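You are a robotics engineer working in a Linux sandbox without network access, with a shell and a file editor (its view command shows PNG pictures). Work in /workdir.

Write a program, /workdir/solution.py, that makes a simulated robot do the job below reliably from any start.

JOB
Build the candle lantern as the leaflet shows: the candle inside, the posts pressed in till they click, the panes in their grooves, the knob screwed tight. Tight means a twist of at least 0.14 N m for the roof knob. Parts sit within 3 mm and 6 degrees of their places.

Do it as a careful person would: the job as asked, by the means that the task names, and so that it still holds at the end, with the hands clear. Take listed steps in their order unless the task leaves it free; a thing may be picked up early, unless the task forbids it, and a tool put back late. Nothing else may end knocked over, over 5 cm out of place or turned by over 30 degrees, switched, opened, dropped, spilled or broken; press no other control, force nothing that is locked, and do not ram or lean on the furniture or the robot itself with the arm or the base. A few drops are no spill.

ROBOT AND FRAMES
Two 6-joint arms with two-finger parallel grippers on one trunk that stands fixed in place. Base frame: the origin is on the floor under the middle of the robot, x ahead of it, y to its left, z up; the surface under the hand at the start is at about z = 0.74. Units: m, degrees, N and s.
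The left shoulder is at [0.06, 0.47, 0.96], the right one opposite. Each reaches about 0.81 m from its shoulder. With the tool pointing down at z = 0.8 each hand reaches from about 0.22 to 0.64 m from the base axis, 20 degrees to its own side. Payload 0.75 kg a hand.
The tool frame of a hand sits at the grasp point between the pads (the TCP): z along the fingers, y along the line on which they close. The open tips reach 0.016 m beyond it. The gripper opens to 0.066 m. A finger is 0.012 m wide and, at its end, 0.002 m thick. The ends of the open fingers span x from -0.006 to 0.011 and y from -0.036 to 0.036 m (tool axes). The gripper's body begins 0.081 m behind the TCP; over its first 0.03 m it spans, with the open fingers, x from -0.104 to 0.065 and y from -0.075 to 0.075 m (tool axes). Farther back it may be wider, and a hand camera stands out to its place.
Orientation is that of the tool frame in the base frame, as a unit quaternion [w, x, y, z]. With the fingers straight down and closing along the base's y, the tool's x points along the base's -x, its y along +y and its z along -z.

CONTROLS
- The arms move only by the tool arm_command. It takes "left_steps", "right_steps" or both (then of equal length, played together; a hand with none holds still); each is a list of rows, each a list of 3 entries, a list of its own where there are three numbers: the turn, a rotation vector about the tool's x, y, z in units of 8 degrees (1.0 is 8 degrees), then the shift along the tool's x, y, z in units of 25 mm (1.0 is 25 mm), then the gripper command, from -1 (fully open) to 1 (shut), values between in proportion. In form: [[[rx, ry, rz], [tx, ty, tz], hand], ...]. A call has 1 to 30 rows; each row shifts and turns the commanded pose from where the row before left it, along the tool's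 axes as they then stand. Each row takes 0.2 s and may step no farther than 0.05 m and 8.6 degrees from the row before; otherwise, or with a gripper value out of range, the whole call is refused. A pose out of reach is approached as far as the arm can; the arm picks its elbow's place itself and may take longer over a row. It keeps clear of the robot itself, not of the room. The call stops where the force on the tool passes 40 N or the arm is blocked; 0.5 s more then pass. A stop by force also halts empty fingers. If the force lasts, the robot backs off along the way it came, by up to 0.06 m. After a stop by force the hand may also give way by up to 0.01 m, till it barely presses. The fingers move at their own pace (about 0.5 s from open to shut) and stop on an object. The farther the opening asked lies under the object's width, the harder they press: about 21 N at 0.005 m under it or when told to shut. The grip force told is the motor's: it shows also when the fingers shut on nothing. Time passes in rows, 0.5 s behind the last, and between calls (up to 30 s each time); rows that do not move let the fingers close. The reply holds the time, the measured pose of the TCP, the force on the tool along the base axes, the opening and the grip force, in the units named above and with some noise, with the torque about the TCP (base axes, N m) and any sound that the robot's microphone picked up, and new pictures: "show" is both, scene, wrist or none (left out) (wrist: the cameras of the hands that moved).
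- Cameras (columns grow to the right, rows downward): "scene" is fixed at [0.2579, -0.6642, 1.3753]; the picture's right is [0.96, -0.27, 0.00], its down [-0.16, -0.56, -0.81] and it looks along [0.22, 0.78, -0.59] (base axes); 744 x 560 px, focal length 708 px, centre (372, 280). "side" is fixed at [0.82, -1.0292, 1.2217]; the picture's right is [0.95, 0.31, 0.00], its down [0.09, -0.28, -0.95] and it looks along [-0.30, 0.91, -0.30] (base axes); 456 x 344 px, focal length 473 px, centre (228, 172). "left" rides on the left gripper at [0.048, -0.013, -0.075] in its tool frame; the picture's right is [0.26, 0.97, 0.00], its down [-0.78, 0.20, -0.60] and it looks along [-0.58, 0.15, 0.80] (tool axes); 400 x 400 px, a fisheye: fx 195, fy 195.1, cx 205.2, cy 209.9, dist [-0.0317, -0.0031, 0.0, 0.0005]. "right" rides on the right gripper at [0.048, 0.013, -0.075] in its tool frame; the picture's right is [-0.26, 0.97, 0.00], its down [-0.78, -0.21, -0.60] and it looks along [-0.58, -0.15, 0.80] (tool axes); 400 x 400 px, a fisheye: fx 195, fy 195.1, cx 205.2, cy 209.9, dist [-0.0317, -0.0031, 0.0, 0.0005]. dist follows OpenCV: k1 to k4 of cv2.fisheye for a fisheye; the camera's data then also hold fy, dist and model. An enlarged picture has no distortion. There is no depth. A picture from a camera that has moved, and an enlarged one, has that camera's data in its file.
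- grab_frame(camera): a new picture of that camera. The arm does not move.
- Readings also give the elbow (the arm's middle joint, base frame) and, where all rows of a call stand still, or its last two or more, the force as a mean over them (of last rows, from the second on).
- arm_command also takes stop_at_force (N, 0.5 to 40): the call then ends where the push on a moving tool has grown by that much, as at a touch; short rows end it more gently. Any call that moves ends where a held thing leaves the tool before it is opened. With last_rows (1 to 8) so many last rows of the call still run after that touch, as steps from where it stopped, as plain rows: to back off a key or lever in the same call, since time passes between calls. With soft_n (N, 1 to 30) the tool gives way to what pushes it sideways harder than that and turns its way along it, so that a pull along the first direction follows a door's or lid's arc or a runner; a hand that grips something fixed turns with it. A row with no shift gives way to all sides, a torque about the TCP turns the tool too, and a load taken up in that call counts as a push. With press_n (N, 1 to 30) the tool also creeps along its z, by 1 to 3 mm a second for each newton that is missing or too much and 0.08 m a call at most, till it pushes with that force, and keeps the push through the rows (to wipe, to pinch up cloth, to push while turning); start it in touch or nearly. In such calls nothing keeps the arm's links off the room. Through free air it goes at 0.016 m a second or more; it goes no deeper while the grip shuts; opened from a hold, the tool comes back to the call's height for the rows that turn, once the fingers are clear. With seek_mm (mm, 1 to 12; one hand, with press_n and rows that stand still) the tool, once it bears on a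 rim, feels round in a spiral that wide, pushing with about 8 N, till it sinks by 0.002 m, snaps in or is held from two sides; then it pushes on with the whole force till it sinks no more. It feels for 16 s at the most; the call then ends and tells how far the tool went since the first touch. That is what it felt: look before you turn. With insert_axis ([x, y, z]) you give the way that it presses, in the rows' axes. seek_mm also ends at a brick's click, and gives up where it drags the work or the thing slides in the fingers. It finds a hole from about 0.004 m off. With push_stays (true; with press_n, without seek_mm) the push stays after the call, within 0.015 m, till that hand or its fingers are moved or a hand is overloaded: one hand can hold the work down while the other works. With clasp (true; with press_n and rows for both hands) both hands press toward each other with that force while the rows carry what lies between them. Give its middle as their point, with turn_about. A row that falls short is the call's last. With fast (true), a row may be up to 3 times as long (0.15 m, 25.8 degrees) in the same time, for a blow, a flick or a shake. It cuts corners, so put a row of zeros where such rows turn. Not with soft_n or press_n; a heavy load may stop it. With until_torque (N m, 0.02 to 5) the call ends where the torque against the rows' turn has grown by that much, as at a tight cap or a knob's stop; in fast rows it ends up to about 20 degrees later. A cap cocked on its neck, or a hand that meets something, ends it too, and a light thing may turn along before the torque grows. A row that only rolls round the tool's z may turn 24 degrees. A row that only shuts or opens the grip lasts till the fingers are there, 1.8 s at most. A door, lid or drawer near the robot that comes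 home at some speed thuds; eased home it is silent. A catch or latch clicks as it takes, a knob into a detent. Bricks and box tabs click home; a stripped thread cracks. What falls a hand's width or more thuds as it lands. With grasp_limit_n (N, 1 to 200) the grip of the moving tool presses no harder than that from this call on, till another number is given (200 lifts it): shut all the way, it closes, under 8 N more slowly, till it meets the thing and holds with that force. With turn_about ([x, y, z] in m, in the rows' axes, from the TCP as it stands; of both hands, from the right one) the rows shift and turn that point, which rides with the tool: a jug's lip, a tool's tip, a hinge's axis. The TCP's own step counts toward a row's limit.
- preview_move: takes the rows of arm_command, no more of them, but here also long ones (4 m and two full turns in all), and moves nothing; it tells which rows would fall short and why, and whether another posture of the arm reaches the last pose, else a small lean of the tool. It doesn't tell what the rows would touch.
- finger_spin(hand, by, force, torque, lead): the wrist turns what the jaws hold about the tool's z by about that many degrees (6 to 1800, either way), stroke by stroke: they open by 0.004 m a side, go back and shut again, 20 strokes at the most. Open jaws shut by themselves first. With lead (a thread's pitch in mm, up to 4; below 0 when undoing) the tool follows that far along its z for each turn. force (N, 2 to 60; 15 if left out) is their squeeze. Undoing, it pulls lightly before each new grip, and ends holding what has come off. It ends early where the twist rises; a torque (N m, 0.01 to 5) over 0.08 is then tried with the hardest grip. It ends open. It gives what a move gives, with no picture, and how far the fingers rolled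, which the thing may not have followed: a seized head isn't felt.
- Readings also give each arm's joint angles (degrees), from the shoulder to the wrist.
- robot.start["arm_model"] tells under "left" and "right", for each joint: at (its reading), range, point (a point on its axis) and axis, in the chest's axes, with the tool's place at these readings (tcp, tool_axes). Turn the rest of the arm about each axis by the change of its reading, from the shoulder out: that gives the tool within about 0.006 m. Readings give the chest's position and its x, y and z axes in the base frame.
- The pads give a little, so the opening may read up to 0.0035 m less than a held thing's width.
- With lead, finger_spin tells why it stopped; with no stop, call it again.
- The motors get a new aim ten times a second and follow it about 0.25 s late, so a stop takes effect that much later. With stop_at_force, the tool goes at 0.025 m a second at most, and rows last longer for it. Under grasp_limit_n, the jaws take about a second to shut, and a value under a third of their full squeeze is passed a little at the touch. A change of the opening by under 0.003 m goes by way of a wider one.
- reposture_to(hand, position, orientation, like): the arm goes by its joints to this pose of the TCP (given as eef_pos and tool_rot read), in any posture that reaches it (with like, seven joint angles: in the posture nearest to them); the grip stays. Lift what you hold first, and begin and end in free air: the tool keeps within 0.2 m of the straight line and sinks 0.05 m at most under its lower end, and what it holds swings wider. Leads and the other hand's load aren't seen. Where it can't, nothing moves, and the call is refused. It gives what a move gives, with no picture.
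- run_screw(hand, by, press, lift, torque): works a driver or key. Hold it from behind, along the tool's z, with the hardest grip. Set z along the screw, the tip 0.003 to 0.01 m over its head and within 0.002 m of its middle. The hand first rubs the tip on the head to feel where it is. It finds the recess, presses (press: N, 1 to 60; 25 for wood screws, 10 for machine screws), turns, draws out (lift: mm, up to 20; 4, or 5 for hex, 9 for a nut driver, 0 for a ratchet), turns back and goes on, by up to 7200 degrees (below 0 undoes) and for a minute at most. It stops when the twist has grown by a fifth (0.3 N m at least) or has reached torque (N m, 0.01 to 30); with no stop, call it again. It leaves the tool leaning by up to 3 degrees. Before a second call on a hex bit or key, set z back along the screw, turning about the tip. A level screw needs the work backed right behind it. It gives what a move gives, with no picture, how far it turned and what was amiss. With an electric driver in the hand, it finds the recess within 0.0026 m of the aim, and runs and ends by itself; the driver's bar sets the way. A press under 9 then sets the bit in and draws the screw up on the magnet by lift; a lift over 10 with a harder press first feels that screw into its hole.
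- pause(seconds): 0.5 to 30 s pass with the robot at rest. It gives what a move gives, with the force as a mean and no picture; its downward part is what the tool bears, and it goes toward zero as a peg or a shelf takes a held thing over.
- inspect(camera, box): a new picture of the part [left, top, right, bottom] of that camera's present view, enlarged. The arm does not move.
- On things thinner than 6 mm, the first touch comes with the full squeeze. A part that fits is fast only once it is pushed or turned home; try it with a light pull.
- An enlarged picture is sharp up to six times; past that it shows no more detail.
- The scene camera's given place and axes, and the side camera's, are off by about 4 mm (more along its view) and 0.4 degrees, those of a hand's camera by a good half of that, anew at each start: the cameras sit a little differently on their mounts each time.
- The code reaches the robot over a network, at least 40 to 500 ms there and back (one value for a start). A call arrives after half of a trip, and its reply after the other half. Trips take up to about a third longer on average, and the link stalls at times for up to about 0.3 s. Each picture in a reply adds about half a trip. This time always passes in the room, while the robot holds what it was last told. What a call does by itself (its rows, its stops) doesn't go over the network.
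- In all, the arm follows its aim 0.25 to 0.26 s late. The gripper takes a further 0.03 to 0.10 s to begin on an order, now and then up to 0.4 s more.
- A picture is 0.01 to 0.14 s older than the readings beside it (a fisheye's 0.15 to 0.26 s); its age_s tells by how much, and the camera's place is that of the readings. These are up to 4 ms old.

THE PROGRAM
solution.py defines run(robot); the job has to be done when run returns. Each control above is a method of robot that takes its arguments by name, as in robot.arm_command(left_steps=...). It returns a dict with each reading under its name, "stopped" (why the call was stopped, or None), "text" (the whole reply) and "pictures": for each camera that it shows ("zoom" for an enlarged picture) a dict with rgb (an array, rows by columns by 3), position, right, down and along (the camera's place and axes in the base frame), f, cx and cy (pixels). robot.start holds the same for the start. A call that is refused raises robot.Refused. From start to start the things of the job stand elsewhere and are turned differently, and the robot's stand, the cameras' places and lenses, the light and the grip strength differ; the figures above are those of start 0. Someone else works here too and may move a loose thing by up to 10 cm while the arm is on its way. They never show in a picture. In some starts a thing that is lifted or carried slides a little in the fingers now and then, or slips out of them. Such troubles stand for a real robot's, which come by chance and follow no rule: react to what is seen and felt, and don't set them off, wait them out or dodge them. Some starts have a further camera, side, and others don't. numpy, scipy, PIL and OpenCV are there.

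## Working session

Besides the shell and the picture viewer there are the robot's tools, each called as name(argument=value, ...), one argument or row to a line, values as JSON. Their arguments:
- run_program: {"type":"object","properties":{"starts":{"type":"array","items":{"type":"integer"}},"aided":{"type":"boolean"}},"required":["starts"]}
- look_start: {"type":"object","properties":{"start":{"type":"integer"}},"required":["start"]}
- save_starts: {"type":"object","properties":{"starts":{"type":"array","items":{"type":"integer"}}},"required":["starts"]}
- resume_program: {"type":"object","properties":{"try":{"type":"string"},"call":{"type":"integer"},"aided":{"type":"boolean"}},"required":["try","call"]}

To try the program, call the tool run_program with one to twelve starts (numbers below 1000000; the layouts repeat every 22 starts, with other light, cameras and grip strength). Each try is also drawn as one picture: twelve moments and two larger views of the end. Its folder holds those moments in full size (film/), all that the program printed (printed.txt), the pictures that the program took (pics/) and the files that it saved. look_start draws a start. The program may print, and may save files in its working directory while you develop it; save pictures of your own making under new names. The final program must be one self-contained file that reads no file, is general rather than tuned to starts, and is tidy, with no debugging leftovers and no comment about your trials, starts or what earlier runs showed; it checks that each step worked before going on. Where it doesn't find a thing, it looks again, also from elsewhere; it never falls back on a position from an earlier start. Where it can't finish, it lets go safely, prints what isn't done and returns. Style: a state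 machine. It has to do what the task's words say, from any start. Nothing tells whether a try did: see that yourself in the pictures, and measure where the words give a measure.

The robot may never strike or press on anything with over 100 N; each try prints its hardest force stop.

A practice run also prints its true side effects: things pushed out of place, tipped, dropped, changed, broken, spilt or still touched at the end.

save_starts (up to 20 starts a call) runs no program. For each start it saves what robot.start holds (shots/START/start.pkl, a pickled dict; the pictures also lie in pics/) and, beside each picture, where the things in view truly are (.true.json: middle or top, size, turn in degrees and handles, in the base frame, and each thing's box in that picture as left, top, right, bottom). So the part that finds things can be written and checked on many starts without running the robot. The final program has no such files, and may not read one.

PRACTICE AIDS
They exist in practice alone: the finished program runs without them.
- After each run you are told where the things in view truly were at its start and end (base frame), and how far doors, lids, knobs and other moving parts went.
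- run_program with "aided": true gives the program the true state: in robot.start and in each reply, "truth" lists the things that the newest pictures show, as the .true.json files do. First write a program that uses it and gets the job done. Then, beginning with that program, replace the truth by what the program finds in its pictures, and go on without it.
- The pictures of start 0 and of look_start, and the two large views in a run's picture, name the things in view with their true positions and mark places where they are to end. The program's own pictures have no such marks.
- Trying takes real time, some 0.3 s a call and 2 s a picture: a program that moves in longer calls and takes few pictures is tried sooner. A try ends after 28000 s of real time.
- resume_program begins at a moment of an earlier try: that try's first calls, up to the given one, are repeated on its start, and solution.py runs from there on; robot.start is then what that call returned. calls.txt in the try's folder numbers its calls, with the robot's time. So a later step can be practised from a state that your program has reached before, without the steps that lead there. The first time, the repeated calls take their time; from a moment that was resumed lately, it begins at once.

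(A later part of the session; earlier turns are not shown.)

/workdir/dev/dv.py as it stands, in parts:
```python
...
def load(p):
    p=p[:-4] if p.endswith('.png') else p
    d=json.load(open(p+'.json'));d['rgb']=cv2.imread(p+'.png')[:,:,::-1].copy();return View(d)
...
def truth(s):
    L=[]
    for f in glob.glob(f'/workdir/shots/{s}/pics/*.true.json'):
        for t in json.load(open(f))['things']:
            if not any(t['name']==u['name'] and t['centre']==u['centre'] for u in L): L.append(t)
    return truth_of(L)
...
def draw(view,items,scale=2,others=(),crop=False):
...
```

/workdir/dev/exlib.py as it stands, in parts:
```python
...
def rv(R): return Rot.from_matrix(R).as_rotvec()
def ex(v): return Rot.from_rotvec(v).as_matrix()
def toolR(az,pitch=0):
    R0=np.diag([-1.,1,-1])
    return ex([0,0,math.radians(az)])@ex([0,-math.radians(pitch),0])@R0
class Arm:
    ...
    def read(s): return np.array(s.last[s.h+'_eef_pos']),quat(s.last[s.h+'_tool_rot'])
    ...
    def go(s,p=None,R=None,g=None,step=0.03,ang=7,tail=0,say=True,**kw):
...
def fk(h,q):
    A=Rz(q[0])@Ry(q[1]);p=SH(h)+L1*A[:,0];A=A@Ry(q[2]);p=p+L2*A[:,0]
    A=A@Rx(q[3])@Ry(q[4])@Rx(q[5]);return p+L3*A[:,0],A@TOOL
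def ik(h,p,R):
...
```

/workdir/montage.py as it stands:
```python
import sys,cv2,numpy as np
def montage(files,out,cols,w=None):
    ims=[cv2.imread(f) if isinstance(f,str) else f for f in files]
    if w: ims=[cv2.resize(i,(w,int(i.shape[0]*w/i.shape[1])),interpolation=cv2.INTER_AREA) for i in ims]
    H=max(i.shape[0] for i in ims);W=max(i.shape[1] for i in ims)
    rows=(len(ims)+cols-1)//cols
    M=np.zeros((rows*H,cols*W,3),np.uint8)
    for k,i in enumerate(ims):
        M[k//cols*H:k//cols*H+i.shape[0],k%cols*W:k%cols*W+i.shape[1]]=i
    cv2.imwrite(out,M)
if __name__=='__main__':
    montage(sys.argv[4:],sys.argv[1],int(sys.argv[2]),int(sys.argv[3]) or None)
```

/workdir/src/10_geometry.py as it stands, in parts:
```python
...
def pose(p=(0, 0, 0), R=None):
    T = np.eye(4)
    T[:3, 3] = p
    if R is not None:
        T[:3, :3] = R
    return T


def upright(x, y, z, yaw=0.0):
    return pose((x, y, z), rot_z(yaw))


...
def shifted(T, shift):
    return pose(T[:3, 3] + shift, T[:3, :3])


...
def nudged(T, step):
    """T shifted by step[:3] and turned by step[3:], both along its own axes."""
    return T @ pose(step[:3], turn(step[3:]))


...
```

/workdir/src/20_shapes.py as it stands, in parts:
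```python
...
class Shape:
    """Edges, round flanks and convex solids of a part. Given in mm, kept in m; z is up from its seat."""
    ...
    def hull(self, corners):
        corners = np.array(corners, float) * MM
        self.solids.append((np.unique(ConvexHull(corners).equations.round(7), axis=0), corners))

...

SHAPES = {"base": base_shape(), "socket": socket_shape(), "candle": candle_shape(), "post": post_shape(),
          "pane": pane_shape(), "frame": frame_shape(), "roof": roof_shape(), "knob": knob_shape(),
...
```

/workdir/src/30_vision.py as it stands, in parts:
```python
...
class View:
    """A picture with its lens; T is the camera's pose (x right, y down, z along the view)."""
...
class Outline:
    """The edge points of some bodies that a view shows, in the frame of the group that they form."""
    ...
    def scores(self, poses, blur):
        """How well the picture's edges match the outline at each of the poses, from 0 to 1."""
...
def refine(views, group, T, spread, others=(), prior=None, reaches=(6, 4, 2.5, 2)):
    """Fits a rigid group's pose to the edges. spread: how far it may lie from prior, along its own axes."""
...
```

View /workdir/tmp/a.png

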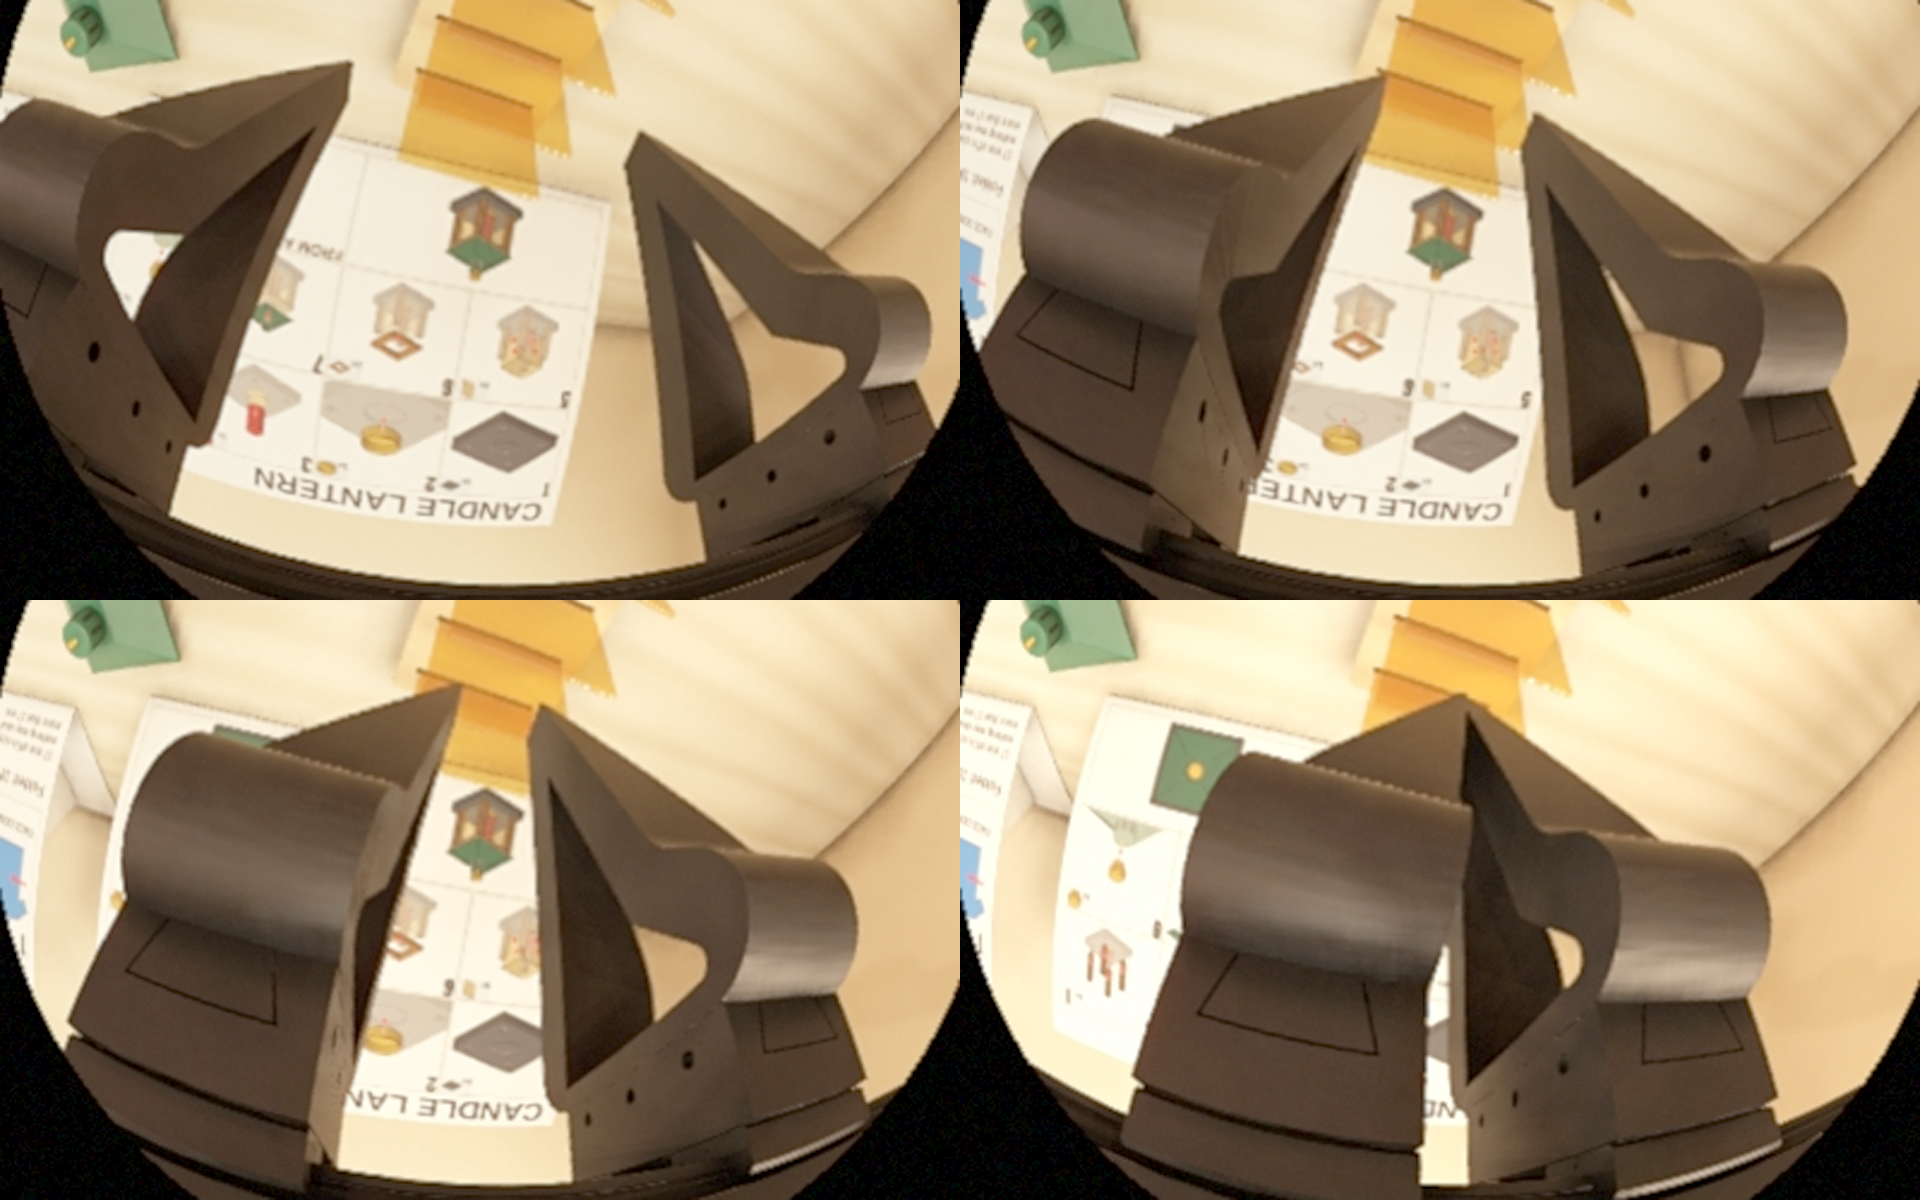

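```bash
cd /workdir; python3 - <<'E'
s=open('src/20_shapes.py').read()
s=s.replace('''SHAPES = {''','''def finger_shape(side):
    """One finger in the tool's axes, its pad at y = 0."""
    s = Shape()
    rings = ((17, -7, 10, 3), (-42, -14, 25, 24), (-72, -18, 27, 26))
    s.hull([(x, side * y, z) for z, back, front, thick in rings for x in (back, front) for y in (-0.5, thick)])
    s.hull([(x, side * y, z) for x in (15, 33) for y in (2, 23) for z in (-43, -66)])
    return s


def palm_shape():
    s = Shape()
    s.hull([(x, y, z) for x in (-104, 30) for y in (-75, 75) for z in (-79, -111)])
    return s


FINGERS = {side: finger_shape(side) for side in (-1, 1)}
PALM = palm_shape()
SHAPES = {''')
open('src/20_shapes.py','w').write(s)
E
cat > dev/m4.py <<'E'
exec(open('/workdir/dev/dv.py').read())
def quat(q): return Rotation.from_quat([q[1],q[2],q[3],q[0]]).as_matrix()
def blockers(T,w): return [(FINGERS[s],T@pose((0,s*w/2,0))) for s in (-1,1)]+[(PALM,T)]
out={};ims=[]
for st in (0,11):
    log=pickle.load(open(f'runs/006_start{st}/log.pkl','rb'));tr=truth(st)
    if st==0:
        tr['base']=[upright(.4357,.0127,.74,-84.2*DEG)]
    g=[(SHAPES[n],T) for n in tr for T in tr[n] if n!='pane']
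    for k,(h,r,p,R) in enumerate(log):
        v=View(r['pictures'][h]);Tt=pose(r[h+'_eef_pos'],quat(r[h+'_tool_rot']));v.blockers=blockers(Tt,r[h+'_gripper_width'])
        g2=[(s,inv(v.T)@T) for s,T in g]
        o=Outline(v,g2,v.T);a=np.arange(-7,7.1,.6)*DEG
        P=np.array([nudged(v.T,np.array([0,0,0,x,y,z*DEG])) for x in a for y in a for z in (-4,-2,0,2,4)]);sc=o.scores(P,2)
        f=refine([v],g2,P[sc.argmax()],np.array([.01]*3+[.05]*3),reaches=(6,6,4,3,2,2))
        Tc=v.T@inv(f.T)@v.T
        d=gap(v.T,Tc);Ttrue=Tc@inv(v.T)@Tt
        sd=np.sqrt(np.diag(np.linalg.inv(f.information)))
        print(st,h[0],k,'sup %.2f'%f.support,f.count,'dp',((Ttrue[:3,3]-Tt[:3,3])*1000).round(1),'dr tool',(gap(Tt,Ttrue)[3:]/DEG).round(1),'sd %.2f'%(sd[:3].max()*1000),np.round(r[h+'_joint angles']).astype(int)[[0,1,3,4,5,6]])
        out[st,k]=(h,Tt,Ttrue,f.support,sd,r[h+'_joint angles'])
        if st==0 and k in (3,21,26,30): ims.append(draw(v,[(g2,f.T)],2))
pickle.dump(out,open('tmp/cal.pkl','wb'));montage(ims,'tmp/a.png',2)
E
time python3 dev/m4.py
```

```text
0 l 0 sup 0.96 1056 dp [-1.2  3.7  0.8] dr tool [-0.9  2.6 -2.3] sd 0.59 [31 22 83  0 75 45]
0 l 1 sup 0.92 912 dp [-1.2  5.3 -1.4] dr tool [ 0.5  2.5 -2.4] sd 0.74 [37 14 95 -2 58  7]
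0 l 2 sup 0.93 1876 dp [-0.8  6.8 -0.1] dr tool [ 1.6  1.9 -2.5] sd 0.50 [ 45   2 109   5  56 -22]
0 l 3 sup 0.94 1385 dp [ 0.2  6.7 -4.5] dr tool [ 1.   1.8 -2.8] sd 0.63 [ 46  14 102  12  30 -22]
0 l 4 sup 0.95 1305 dp [ 0.   8.3 -1.5] dr tool [ 1.8  1.6 -2.2] sd 1.09 [ 52  28  67   5  71 -25]
0 l 5 sup 0.92 582 dp [ 0.4  4.2 -2. ] dr tool [ 1.2  3.  -2.1] sd 2.25 [25 33 59 -2 73  4]
0 l 6 sup 0.95 1431 dp [-0.6  8.  -2.4] dr tool [ 0.6  2.3 -2. ] sd 1.00 [56 36 51 -2 78  2]
0 l 7 sup 0.94 1144 dp [-1.4  4.8  0.4] dr tool [-0.6  2.6 -1.9] sd 0.86 [34 33 60 -1 88 42]
0 l 8 sup 0.93 1257 dp [ 0.6  7.3 -0.3] dr tool [ 2.5  0.4 -2.4] sd 0.64 [ 48  15  93  12  64 -53]
0 l 9 sup 0.92 617 dp [ 0.7  7.2 -3.6] dr tool [-1.1  2.9 -2.5] sd 1.68 [ 41  36  62 -18  63  44]
0 l 10 sup 0.96 1409 dp [-1.   5.9 -0.8] dr tool [ 2.1  0.7 -2.4] sd 0.79 [ 38  25  77  17  61 -47]
0 l 11 sup 0.86 495 dp [ 0.4  8.1 -3.1] dr tool [-2.2  1.8 -2.6] sd 1.78 [ 41  18  95 -32  42  57]
0 l 12 sup 0.95 1296 dp [ 3.1  9.5 -6. ] dr tool [-2.   2.  -2.2] sd 0.82 [ 66  30  69 -29  58  55]
0 l 13 sup 0.93 1135 dp [ 1.9  9.4 -5.4] dr tool [-1.   2.3 -2.6] sd 0.55 [ 52  29  82 -18  38  29]
0 l 14 sup 0.94 1051 dp [-2.1  4.5 -0.6] dr tool [ 1.9  0.9 -2.6] sd 0.82 [ 26  22  86  16  52 -41]
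0 l 15 sup 0.95 576 dp [-2.2  4.9 -2.4] dr tool [ 0.7  2.1 -2.7] sd 1.58 [26 21 90  1 46 -3]
0 l 16 sup 0.93 625 dp [-2.   5.  -2.3] dr tool [-0.3  2.5 -2.4] sd 2.30 [31 27 70 -9 60 22]
0 l 17 sup 0.89 1204 dp [-0.3  6.9 -1.3] dr tool [-1.2  2.4 -2.5] sd 0.40 [ 46  12 100 -12  58  42]
0 l 18 sup 0.95 1143 dp [-0.1  8.1 -2.3] dr tool [ 1.3  2.  -1.8] sd 0.91 [ 52  50  31   2  86 -13]
0 l 19 sup 0.94 666 dp [-1.9  4.9 -1.1] dr tool [-1.2  2.4 -2.2] sd 1.47 [ 39  35  62 -11  74  42]
0 l 20 sup 0.93 739 dp [-2.   5.  -1.1] dr tool [-1.1  2.3 -2.1] sd 1.48 [ 39  35  62 -10  74  42]
0 l 21 sup 0.94 783 dp [-1.5  5.3 -1.2] dr tool [-1.1  2.5 -2.2] sd 1.35 [ 39  35  62 -10  74  42]
0 l 22 sup 0.94 754 dp [-2.   5.2 -1.3] dr tool [-1.1  2.4 -2.2] sd 1.48 [ 39  35  62 -11  74  42]
0 l 23 sup 0.94 673 dp [-1.9  4.9 -1.3] dr tool [-1.1  2.4 -2.1] sd 1.47 [ 39  35  62 -10  74  42]
0 r 24 sup 0.86 774 dp [ 1.6 -0.5  0.8] dr tool [ 0.4 -1.3 -3.2] sd 1.09 [ 46  46  44 -14  70  37]
0 r 25 sup 0.86 735 dp [ 1.3 -1.3  0.3] dr tool [ 0.8 -1.2 -3.2] sd 0.93 [35 33 70 -3 63 15]
0 r 26 sup 0.85 1218 dp [ 2.6  0.1 -0.2] dr tool [ 1.1 -0.7 -3.2] sd 0.79 [ 40  20  89   3  58 -11]
0 r 27 sup 0.89 843 dp [ 1.9 -0.5  0.9] dr tool [ 0.3 -1.1 -3.4] sd 1.01 [ 45  31  74 -13  42  24]
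0 r 28 sup 0.88 1779 dp [ 2.2 -0.4 -0.5] dr tool [ 0.4 -1.2 -3.3] sd 0.51 [ 61  25  84 -12  49  28]
0 r 29 sup 0.85 1136 dp [ 2.5 -0.5 -0.2] dr tool [ 1.1 -0.4 -3.2] sd 1.06 [ 26  16  92  10  61 -36]
0 r 30 sup 0.85 1119 dp [2.4 0.3 0.4] dr tool [ 1.2 -0.6 -3. ] sd 0.85 [ 35  35  58   6  74 -22]
0 r 31 sup 0.86 1446 dp [ 1.9 -0.9 -0.5] dr tool [-0.  -1.  -3.3] sd 0.69 [ 60  15 100 -23  49  57]
0 r 32 sup 0.88 1428 dp [ 2.2 -0.  -0.6] dr tool [ 1.1 -0.3 -3.4] sd 0.58 [ 28  12 107  34  36 -58]
0 r 33 sup 0.92 897 dp [ 1.5 -0.6 -0.3] dr tool [ 0.2 -1.2 -3.4] sd 1.20 [ 43  -5 124 -17  40  37]
0 r 34 sup 0.83 2471 dp [ 2.5  1.1 -0.9] dr tool [ 1.1  0.1 -3.2] sd 0.71 [ 34   9 104  14  59 -60]
0 r 35 sup 0.87 889 dp [ 1.2 -1.6 -0.9] dr tool [ 0.8 -1.2 -2.9] sd 1.06 [36 36 58  1 86 19]
0 r 36 sup 0.88 1181 dp [ 1.8 -0.7 -0.2] dr tool [ 0.5 -1.1 -3.4] sd 0.87 [ 45  14 100  -9  43  20]
0 r 37 sup 0.86 1776 dp [ 1.3 -0.6 -1.2] dr tool [ 0.4 -1.3 -3.3] sd 0.68 [ 59   8 102 -14  49  34]
0 r 38 sup 0.88 1152 dp [ 2.9  2.  -0.3] dr tool [ 1.3 -0.  -3. ] sd 0.77 [ 37  46  43  11  79 -45]
0 r 39 sup 0.90 1092 dp [ 2.7  0.4 -1. ] dr tool [ 1.3 -0.3 -3. ] sd 1.09 [ 33  13  98   1  69 -35]
0 r 40 sup 0.91 914 dp [ 0.4 -0.6  0.4] dr tool [ 0.2 -1.3 -3.4] sd 1.03 [ 38  11 103 -18  33  30]
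0 r 41 sup 0.84 1765 dp [ 1.9  0.1 -0.2] dr tool [ 0.4 -1.  -3.5] sd 0.55 [ 56   8 113  -5  25   7]
0 r 42 sup 0.89 1836 dp [ 2.3 -0.5 -0.3] dr tool [ 0.5 -1.1 -3.3] sd 0.63 [59 22 85 -7 49 17]
0 r 43 sup 0.87 1255 dp [ 1.9 -0.7  0.1] dr tool [ 0.8 -0.9 -3.4] sd 0.90 [ 29  10 105  15  32 -23]
0 r 44 sup 0.88 1419 dp [ 1.9 -0.9 -0.2] dr tool [ 0.8 -0.9 -3.4] sd 0.87 [ 29  10 105  15  32 -23]
0 r 45 sup 0.88 1464 dp [ 1.8 -0.7  0.2] dr tool [ 0.8 -0.9 -3.4] sd 0.81 [ 29  10 106  15  32 -24]
0 r 46 sup 0.87 1554 dp [ 2.  -0.9 -0.1] dr tool [ 0.8 -0.9 -3.4] sd 0.73 [ 29  10 106  15  32 -24]
0 r 47 sup 0.88 1266 dp [ 1.6 -1.  -0.1] dr tool [ 0.8 -1.  -3.4] sd 0.89 [ 29  10 106  15  32 -24]
11 l 0 sup 0.96 1016 dp [-1.6 -3.6 -0.1] dr tool [-2.4 -2.7  1.5] sd 0.55 [31 22 83  0 75 44]
11 l 1 sup 0.91 871 dp [-3.3 -2.7 -0.6] dr tool [-3.1 -0.7  2.6] sd 0.72 [37 14 95 -2 58  7]
11 l 2 sup 0.93 2136 dp [-1.5 -0.4 -1.2] dr tool [-2.9  1.4  2.7] sd 0.50 [ 45   2 109   6  56 -22]
11 l 3 sup 0.95 1297 dp [-6.9 -4.6 -3.4] dr tool [-1.   0.7  3.9] sd 0.87 [ 46  14 103  14  30 -23]
11 l 4 sup 0.95 1271 dp [-1.4  0.  -1.7] dr tool [-3.1  1.7  1.8] sd 1.15 [ 52  28  67   6  71 -25]
11 l 5 sup 0.94 573 dp [-3.5 -3.5  0.2] dr tool [-3.5 -0.2  1.8] sd 1.93 [24 33 60 -1 73  4]
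11 l 6 sup 0.95 1361 dp [-3.  -1.2 -0.6] dr tool [-3.4 -0.3  1.3] sd 1.15 [55 37 50 -1 78  2]
11 l 7 sup 0.98 1193 dp [-2.  -3.9  0.4] dr tool [-2.7 -2.6  0.6] sd 0.75 [34 33 60  0 87 42]
11 l 8 sup 0.95 1259 dp [-0.6  2.  -2.6] dr tool [-2.1  3.   2.3] sd 0.70 [ 48  15  92  12  64 -53]
11 l 9 sup 0.95 607 dp [-3.1 -7.4  2.2] dr tool [-1.7 -2.4  2.1] sd 1.33 [ 41  36  62 -17  64  44]
11 l 10 sup 0.95 1233 dp [-4.2  0.1 -4.3] dr tool [-2.2  2.9  2.4] sd 1.02 [ 37  25  77  18  62 -47]
11 l 11 sup 0.96 591 dp [ -2.2 -10.9   2.5] dr tool [-0.2 -2.   3.2] sd 1.28 [ 41  18  95 -32  42  57]
11 l 12 sup 0.95 1333 dp [-6.  -7.6  3.8] dr tool [-0.7 -2.7  2.3] sd 0.98 [ 66  30  68 -29  58  54]
11 l 13 sup 0.96 1104 dp [-6.7 -8.6  0.5] dr tool [-1.1 -1.2  3.5] sd 0.69 [ 52  29  83 -18  38  29]
11 l 14 sup 0.86 798 dp [-5.1 -1.1 -4.6] dr tool [-2.1  2.2  2.9] sd 0.94 [ 26  22  86  16  53 -41]
11 l 15 sup 0.91 565 dp [-4.  -5.4 -0.7] dr tool [-2.3  0.3  3.4] sd 1.15 [26 21 90  1 45 -3]
11 l 16 sup 0.94 587 dp [-3.6 -6.1  1.1] dr tool [-2.6 -1.2  2.4] sd 1.97 [31 27 70 -9 60 21]
11 l 17 sup 0.94 1501 dp [-1.3 -5.8  1.6] dr tool [-1.9 -2.2  2.6] sd 0.40 [ 46  12 100 -11  58  42]
11 l 18 sup 0.95 1162 dp [-4.3 -0.9 -1.5] dr tool [-3.7  0.7  0.9] sd 1.05 [ 52  49  32   3  85 -13]
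11 l 19 sup 0.97 795 dp [-1.5 -5.7  1.6] dr tool [-2.2 -2.3  1.6] sd 1.27 [ 39  35  61 -10  73  42]
11 l 20 sup 0.97 792 dp [-2.  -5.9  1.6] dr tool [-2.2 -2.4  1.6] sd 1.27 [ 39  35  61 -10  74  42]
11 l 21 sup 0.96 794 dp [-1.9 -5.8  1.6] dr tool [-2.2 -2.3  1.6] sd 1.27 [ 39  35  62 -10  74  42]
11 l 22 sup 0.96 796 dp [-1.6 -5.9  1.7] dr tool [-2.2 -2.3  1.6] sd 1.27 [ 39  35  62 -10  73  42]
11 l 23 sup 0.97 785 dp [-1.7 -5.6  1.5] dr tool [-2.2 -2.3  1.6] sd 1.28 [ 39  35  62 -10  74  42]
11 r 24 sup 0.95 907 dp [-2.9 -1.3  0.6] dr tool [-0.   0.4  1.4] sd 1.03 [ 46  46  43 -14  70  37]
11 r 25 sup 0.92 815 dp [-2.6 -1.3  2. ] dr tool [-0.2  0.4  1.7] sd 0.99 [35 33 70 -4 63 15]
11 r 26 sup 0.90 1228 dp [-2.6 -2.8  1. ] dr tool [-0.4 -0.   1.7] sd 0.85 [ 40  19  89   3  58 -11]
11 r 27 sup 0.94 944 dp [-2.3 -3.2  0.3] dr tool [0.1 0.4 1.8] sd 0.90 [ 45  32  73 -13  42  23]
11 r 28 sup 0.91 1804 dp [-1.3 -3.7  0.1] dr tool [-0.2  0.6  1.7] sd 0.50 [ 61  26  83 -12  50  28]
11 r 29 sup 0.92 1214 dp [-2.7 -1.5  1.6] dr tool [-0.3 -0.3  1.6] sd 0.98 [ 25  16  92  10  61 -37]
11 r 30 sup 0.91 1255 dp [-2.5 -2.6  2.3] dr tool [-0.4 -0.2  1.5] sd 1.09 [ 34  35  58   6  74 -22]
11 r 31 sup 0.93 1450 dp [-1.8 -3.8 -0.6] dr tool [-0.   0.6  1.7] sd 0.68 [ 60  15 101 -23  49  56]
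11 r 32 sup 0.91 1696 dp [-0.4 -3.2  0.8] dr tool [-0.1 -0.4  1.9] sd 0.60 [ 28  12 106  34  37 -57]
11 r 33 sup 0.95 962 dp [-2.8 -2.7 -1.1] dr tool [-0.1  0.4  1.7] sd 1.28 [ 43  -4 123 -17  40  37]
11 r 34 sup 0.88 2332 dp [-1.  -2.6  1.3] dr tool [-0.3 -0.4  1.6] sd 0.73 [ 34   8 104  14  59 -60]
11 r 35 sup 0.92 929 dp [-3.1 -0.9  2.4] dr tool [-0.4  0.3  1.3] sd 1.33 [36 36 58  1 86 19]
11 r 36 sup 0.93 1358 dp [-2.7 -3.  -0.2] dr tool [-0.2  0.2  1.7] sd 0.83 [ 45  13 101  -9  43  20]
11 r 37 sup 0.92 1657 dp [-2.2 -3.4 -0.4] dr tool [-0.2  0.5  1.7] sd 0.74 [ 59   8 102 -15  48  34]
11 r 38 sup 0.92 1338 dp [-1.1 -2.4  2.8] dr tool [-0.2 -0.2  1.4] sd 0.67 [ 37  47  43  11  80 -44]
11 r 39 sup 0.94 1226 dp [-2.1 -1.5  1.8] dr tool [-0.7 -0.1  1.7] sd 1.02 [ 33  13  99   1  69 -36]
11 r 40 sup 0.94 947 dp [-3.1 -2.7  0.1] dr tool [0.2 0.3 1.9] sd 1.05 [ 37  11 103 -18  32  30]
11 r 41 sup 0.91 1810 dp [-0.4 -4.5  0. ] dr tool [-0.2  0.3  1.9] sd 0.55 [ 56   7 113  -5  25   7]
11 r 42 sup 0.92 1905 dp [-1.4 -3.7  0.3] dr tool [-0.3  0.4  1.7] sd 0.59 [59 22 85 -8 50 17]
11 r 43 sup 0.91 1419 dp [-2.2 -3.   1.2] dr tool [-0.  -0.   1.9] sd 0.94 [ 29  10 105  16  32 -24]
11 r 44 sup 0.90 1521 dp [-1.9 -3.   1.1] dr tool [-0.1  0.   1.9] sd 0.93 [ 29  10 106  16  32 -24]
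11 r 45 sup 0.91 1525 dp [-2.2 -3.2  1.2] dr tool [-0.1 -0.   1.9] sd 0.89 [ 29  10 106  16  31 -24]
11 r 46 sup 0.90 1613 dp [-2.5 -3.   1.3] dr tool [-0.  -0.1  1.9] sd 0.85 [ 29  10 106  16  31 -24]
11 r 47 sup 0.90 1401 dp [-2.2 -2.9  1.3] dr tool [-0.   0.   1.9] sd 0.95 [ 29  10 106  15  32 -24]
real	0m19.550s
user	0m28.827s
sys	0m0.751s
```

View /workdir/tmp/a.png

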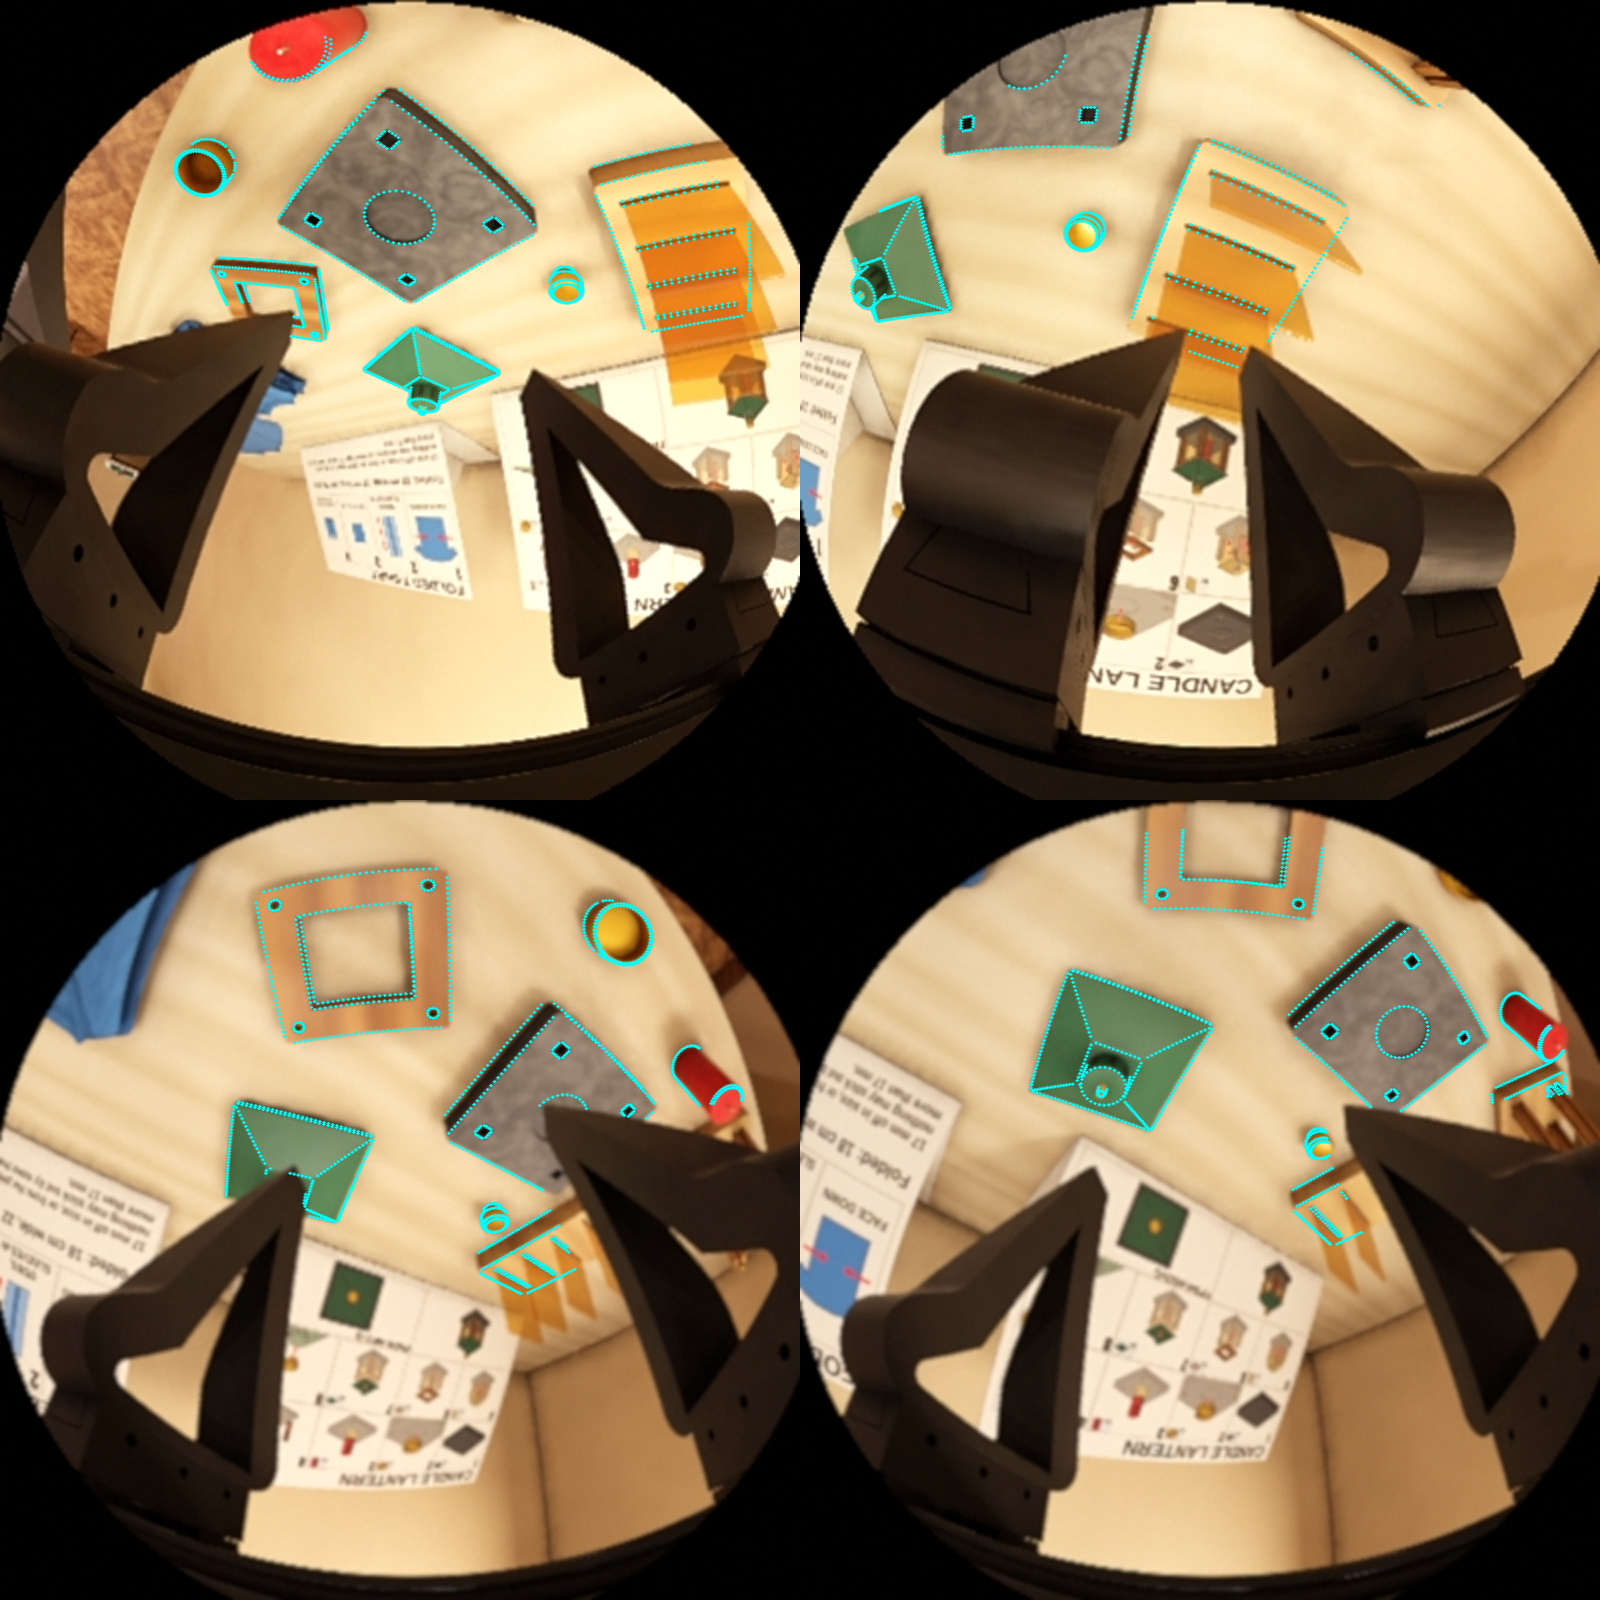

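```bash
cd /workdir; cat > dev/m5.py <<'E'
exec(open('/workdir/dev/dv.py').read())
from scipy.optimize import least_squares
X={};exec(open('dev/exlib.py').read(),X);fk,ik=X['fk'],X['ik']
out=pickle.load(open('tmp/cal.pkl','rb'))
def lever(q):
    a=q[1];b=q[1]+q[2];_,R=fk('left',np.r_[0,q[1:]])
    return np.array([.306*math.cos(a)+.2*math.cos(b)+.05*R[0,2],.3*math.cos(b)+.08*R[0,2],R[0,2]])
for name,use in (('offsets',[1,0,0,0]),('+tool',[1,1,0,0]),('+sag',[1,1,1,0]),('+root',[1,1,1,1])):
  for st in (0,11):
    for h in ('left','right'):
        D=[v for (s,k),v in out.items() if s==st and v[0]==h][:20];Q=[ik(h,d[1][:3,3],d[1][:3,:3]) for d in D]
        def res(x):
            r=[]
            for d,q in zip(D,Q):
                dq=x[:6]*DEG;l=lever(q);dq=dq+use[2]*DEG*np.array([0,x[12]*l[0],x[13]*l[1],0,x[14]*l[2],0])
                T=nudged(pose(*fk(h,q+dq)),use[1]*np.r_[x[6:9]*MM,x[9:12]*DEG]);T=shifted(T,use[3]*x[15:18]*MM)
                g=gap(T,d[2]);r.append(np.r_[g[:3]*1000,g[3:]/DEG*3])
            return np.r_[np.ravel(r),x*np.r_[[.1]*6,[.3]*3,[2]*3,[.1]*3,[.1]*3]]
        s=least_squares(res,np.zeros(18));r=s.fun[:-18].reshape(-1,6)
        print(name,st,h,'rms mm',r[:,:3].std(0).round(2),'deg',(r[:,3:].std(0)/3).round(2),'x',s.x.round(1)[s.x.round(3)!=0])
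E
python3 dev/m5.py
```

```text
offsets 0 left rms mm [1.66 1.19 0.53] deg [0.16 0.2  0.11] x [ 0.8  0.5 -0.8 -1.2  2.5 -1.1]
offsets 0 right rms mm [1.36 0.74 0.51] deg [0.09 0.11 0.06] x [ 0.1 -0.2  0.5 -0.8 -1.1 -2.7]
offsets 11 left rms mm [0.85 1.46 0.81] deg [0.2  0.13 0.1 ] x [-1.8  0.   0.2  4.1 -0.2 -1.3]
offsets 11 right rms mm [0.51 0.86 0.48] deg [0.11 0.11 0.06] x [-0.3 -0.6  0.7  0.6  0.1  1.1]
+tool 0 left rms mm [1.36 0.98 0.57] deg [0.16 0.2  0.08] x [ 1.   0.9 -0.9 -1.2  2.3 -0.9  0.4 -1.4 -3.1  0.   0.  -0. ]
+tool 0 right rms mm [0.45 0.36 0.54] deg [0.05 0.14 0.05] x [ 0.3 -0.4  0.5 -0.7 -0.7 -2.6 -0.4 -2.7  1.8  0.4 -0.3 -0. ]
+tool 11 left rms mm [0.6  0.6  0.42] deg [0.08 0.12 0.07] x [-1.6  0.2 -0.4  4.  -0.1 -1.1  3.7 -1.6  0.8 -0.   0.4 -0. ]
+tool 11 right rms mm [0.3  0.52 0.45] deg [0.12 0.1  0.06] x [-0.3 -0.3  0.3  0.8  0.1  1.   1.5 -0.5 -0.6  0.2  0.   0. ]
+sag 0 left rms mm [1.32 0.97 0.53] deg [0.14 0.21 0.08] x [ 1.   1.3 -0.1 -1.2  2.4 -0.9  0.5 -1.5 -3.8  0.  -0.  -0.  -0.7 -2.9 -0.1]
+sag 0 right rms mm [0.36 0.35 0.52] deg [0.04 0.13 0.05] x [ 0.3 -0.3 -0.9 -0.7 -0.7 -2.6 -0.7 -2.7  1.9  0.4 -0.3 -0.  -0.4  4.8 -0.3]
+sag 11 left rms mm [0.6  0.59 0.41] deg [0.08 0.12 0.07] x [-1.6  0.3 -0.8  4.  -0.1 -1.1  3.7 -1.6  0.8 -0.1  0.4 -0.  -0.3  1.2  0.1]
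+sag 11 right rms mm [0.29 0.52 0.41] deg [0.12 0.1  0.05] x [-0.3 -0.1 -0.2  0.8  0.2  1.   1.4 -0.4 -1.   0.2  0.   0.  -0.5  1.8 -0.2]
+root 0 left rms mm [0.63 0.46 0.66] deg [0.18 0.19 0.08] x [ 0.4  0.2  0.2 -1.3  2.3 -1.5  0.8 -0.9 -2.7 -0.2 -0.1 -0.   0.3 -1.3 -0.   6.3  2.2 -0.4]
+root 0 right rms mm [0.36 0.31 0.48] deg [0.05 0.12 0.06] x [ 0.2 -0.7 -0.6 -0.7 -0.5 -2.6 -0.5 -2.9  0.9  0.3 -0.3 -0.   0.1  3.9 -0.4 -0.1  1.6 -2.4]
+root 11 left rms mm [0.44 0.36 0.34] deg [0.1  0.12 0.06] x [-1.3  0.  -0.7  4.  -0.  -0.8  3.6 -1.7 -0.1  0.1  0.4 -0.   0.   1.3 -0.1 -1.2 -2.8 -1.8]
+root 11 right rms mm [0.29 0.38 0.4 ] deg [0.12 0.11 0.06] x [-0.2 -0.5 -0.   0.8  0.3  1.1  1.6 -0.2 -1.5  0.2  0.   0.  -0.1  1.6 -0.3  1.6  0.1 -1.4]
```

```bash
cd /workdir; cat > dev/e5.py <<'E'
def run(robot):
    L=Arm(robot,'left');log=[];rng=np.random.default_rng(1)
    def play(A,qs,tag):
        rows=[]
        for q in qs:
            p,R=fk(A.h,q);rows.append([list(np.degrees(rv(A.R.T@R))/8),list(A.R.T@(p-A.p)/0.025),-1]);A.p,A.R=p,R
        A.last=robot.arm_command(**{A.h+'_steps':rows});pm,Rm=A.read();qm=ik(A.h,pm,Rm)
        log.append((tag,qs[-1].copy(),qm,pm,A.last[A.h+'_contact_force'],A.last[A.h+'_torque'],A.last['t']));return qm
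    p0=np.array([0.38,0.12,0.99]);R0=toolR(-35,25)
    L.go(p0,R0,say=False)
    D=np.radians([.25,.7,.45,.3,.4,.25])
    for mode in ('plain','slow','dith1','dith2','dith3','dith4'):
        for i in range(14):
            q=ik('left',p0+rng.uniform(-.012,.012,3),R0@ex(rng.normal(0,.02,3)));qa=ik('left',L.p,L.R)
            if mode=='plain': qs=[(qa+q)/2,q]
            if mode=='slow': qs=[qa+(q-qa)*k/10 for k in range(1,11)]
            if mode=='dith1': qs=[q]+[q+D*a*(-1)**k for k,a in enumerate(np.linspace(2,0.3,10))]+[q]
            if mode=='dith2': qs=[q]+[q+D*a*(-1)**(k//2) for k,a in enumerate(np.linspace(2,0.3,16))]+[q]
            if mode=='dith3': qs=[q]+[q+D*a*(-1)**k for k,a in enumerate(np.linspace(3.,0.6,16))]+[q]
            if mode=='dith4': qs=[q]+[q+D*a*(-1)**k for k,a in enumerate(np.linspace(1.4,1.,16))]+[q]
            play(L,qs,mode)
            if mode in('plain','dith3'): play(L,[q]*10,mode+'+wait')
    pickle.dump(log,open('log.pkl','wb'))
E
cat dev/exlib.py dev/e5.py > solution.py
cat > dev/a5.py <<'E'
exec(open('dev/exlib.py').read())
import sys
np.set_printoptions(precision=2)
for d in sys.argv[1:]:
    log=pickle.load(open(d+'/log.pkl','rb'))
    for m in dict.fromkeys(l[0] for l in log):
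        r=[l for l in log if l[0]==m];e=np.degrees([l[2]-l[1] for l in r]);p=np.array([l[3]-fk('left',l[1])[0] for l in r])*1000
        print('%-11s'%m,'mean',e.mean(0),'sd',e.std(0),'pos',p.mean(0),p.std(0))
    E=np.array([l[1]-l[2] for l in log]);T=[]
    for l in log:
        p,R=fk('left',l[2]);J=np.array([np.r_[(fk('left',l[2]+d)[0]-p),rv(fk('left',l[2]+d)[1]@R.T)]/1e-6 for d in np.eye(6)*1e-6]);T.append(J@np.r_[l[4],l[5]])
    T=np.array(T);print('kp',[np.polyfit(E[:,j],T[:,j],1).round(2).tolist() for j in range(6)])
E
```

```text
(no output)
```

run_program(
  starts=[1,2],
)

```text
start 1: the program crashed; ended at 205 s after 72 calls; force stops 0; side effects: none; picture: runs/007_start1/film.png
truly, at the start (base frame, m): lantern base middle [0.493, 0.012, 0.752], turned -91.0 degrees; candle socket middle [0.364, -0.02, 0.748], turned -167.0 degrees; red pillar candle middle [0.356, -0.191, 0.771], turned 20.0 degrees; amber glass pane middle [0.48, 0.235, 0.796], turned -71.0 degrees; amber glass pane middle [0.521, 0.249, 0.796], turned -71.0 degrees; amber glass pane middle [0.558, 0.262, 0.796], turned -71.0 degrees; amber glass pane middle [0.594, 0.274, 0.796], turned -71.0 degrees; top frame middle [0.461, -0.156, 0.746], turned 84.0 degrees; lantern roof middle [0.597, -0.14, 0.772], turned -90.0 degrees; lantern post middle [0.308, 0.21, 0.809], turned -81.0 degrees; lantern post middle [0.318, 0.151, 0.809], turned -81.0 degrees; lantern post middle [0.368, 0.219, 0.809], turned -81.0 degrees; lantern post middle [0.377, 0.16, 0.809], turned -81.0 degrees; roof knob middle [0.65, -0.036, 0.751], turned -57.0 degrees; post rack middle [0.343, 0.185, 0.75], turned -81.0 degrees; pane rack middle [0.538, 0.255, 0.752], turned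 -71.0 degrees
truly, at the end (base frame, m): lantern base middle [0.493, 0.012, 0.752], turned -91.0 degrees; candle socket middle [0.364, -0.02, 0.748], turned -167.0 degrees; red pillar candle middle [0.356, -0.191, 0.771], turned 20.0 degrees; amber glass pane middle [0.48, 0.235, 0.796], turned -71.0 degrees; amber glass pane middle [0.521, 0.249, 0.796], turned -71.0 degrees; amber glass pane middle [0.558, 0.262, 0.796], turned -71.0 degrees; amber glass pane middle [0.594, 0.274, 0.796], turned -71.0 degrees; top frame middle [0.461, -0.156, 0.746], turned 84.0 degrees; lantern roof middle [0.597, -0.14, 0.772], turned -90.0 degrees; lantern post middle [0.308, 0.21, 0.809], turned -81.0 degrees; lantern post middle [0.318, 0.151, 0.809], turned -81.0 degrees; lantern post middle [0.368, 0.219, 0.809], turned -81.0 degrees; lantern post middle [0.377, 0.16, 0.809], turned -81.0 degrees; roof knob middle [0.65, -0.036, 0.751], turned -57.0 degrees; post rack middle [0.343, 0.185, 0.75], turned -81.0 degrees; pane rack middle [0.538, 0.255, 0.752], turned -71.0 degrees
Traceback (most recent call last):
  File "solution.py", line 69, in run
    play(L,qs,mode)
    ~~~~^^^^^^^^^^^
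  File "solution.py", line 55, in play
    A.last=robot.arm_command(**{A.h+'_steps':rows});pm,Rm=A.read();qm=ik(A.h,pm,Rm)
           ~~~~~~~~~~~~~~~~~^^^^^^^^^^^^^^^^^^^^^^^
Refused: row 3 steps farther than a row can; nothing moved

start 2: the program crashed; ended at 195 s after 72 calls; force stops 0; side effects: none; picture: runs/007_start2/film.png
truly, at the start (base frame, m): lantern base middle [0.442, 0.034, 0.752], turned 68.0 degrees; candle socket middle [0.299, -0.071, 0.748], turned 113.0 degrees; red pillar candle middle [0.295, -0.246, 0.771], turned -87.0 degrees; amber glass pane middle [0.532, 0.209, 0.796], turned -76.0 degrees; amber glass pane middle [0.574, 0.219, 0.796], turned -76.0 degrees; amber glass pane middle [0.613, 0.228, 0.796], turned -76.0 degrees; amber glass pane middle [0.649, 0.237, 0.796], turned -76.0 degrees; top frame middle [0.464, -0.138, 0.746], turned -1.0 degrees; lantern roof middle [0.615, -0.168, 0.772], turned -163.0 degrees; lantern post middle [0.3, 0.224, 0.809], turned -65.0 degrees; lantern post middle [0.325, 0.17, 0.809], turned -65.0 degrees; lantern post middle [0.355, 0.249, 0.809], turned -65.0 degrees; lantern post middle [0.38, 0.195, 0.809], turned -65.0 degrees; roof knob middle [0.645, 0.033, 0.751], turned -47.0 degrees; post rack middle [0.34, 0.209, 0.75], turned -65.0 degrees; pane rack middle [0.592, 0.223, 0.752], turned -76.0 degrees
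truly, at the end (base frame, m): lantern base middle [0.442, 0.034, 0.752], turned 68.0 degrees; candle socket middle [0.299, -0.071, 0.748], turned 113.0 degrees; red pillar candle middle [0.295, -0.246, 0.771], turned -87.0 degrees; amber glass pane middle [0.532, 0.209, 0.796], turned -76.0 degrees; amber glass pane middle [0.574, 0.219, 0.796], turned -76.0 degrees; amber glass pane middle [0.613, 0.228, 0.796], turned -76.0 degrees; amber glass pane middle [0.649, 0.237, 0.796], turned -76.0 degrees; top frame middle [0.464, -0.138, 0.746], turned -1.0 degrees; lantern roof middle [0.615, -0.168, 0.772], turned -163.0 degrees; lantern post middle [0.3, 0.224, 0.809], turned -65.0 degrees; lantern post middle [0.325, 0.17, 0.809], turned -65.0 degrees; lantern post middle [0.355, 0.249, 0.809], turned -65.0 degrees; lantern post middle [0.38, 0.195, 0.809], turned -65.0 degrees; roof knob middle [0.645, 0.033, 0.751], turned -47.0 degrees; post rack middle [0.34, 0.209, 0.75], turned -65.0 degrees; pane rack middle [0.592, 0.223, 0.752], turned -76.0 degrees
Traceback (most recent call last):
  File "solution.py", line 69, in run
    play(L,qs,mode)
    ~~~~^^^^^^^^^^^
  File "solution.py", line 55, in play
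    A.last=robot.arm_command(**{A.h+'_steps':rows});pm,Rm=A.read();qm=ik(A.h,pm,Rm)
           ~~~~~~~~~~~~~~~~~^^^^^^^^^^^^^^^^^^^^^^^
Refused: row 3 steps farther than a row can; nothing moved
```

```bash
cd /workdir; python3 dev/a5.py runs/007_*
```

```text
Traceback (most recent call last):
  File "/workdir/dev/a5.py", line 5, in <module>
    log=pickle.load(open(d+'/log.pkl','rb'))
                    ~~~~^^^^^^^^^^^^^^^^^^^
FileNotFoundError: [Errno 2] No such file or directory: 'runs/007_start1/log.pkl'
```

```bash
cd /workdir; sed -i 's/D=np.radians(\[.25,.7,.45,.3,.4,.25\])/D=np.radians([.25,.6,-.45,.3,-.4,.25])/; s/np.linspace(3.,0.6,16)/np.linspace(2.,0.8,16)/' dev/e5.py; cat dev/exlib.py dev/e5.py > solution.py
```

```text
(no output)
```

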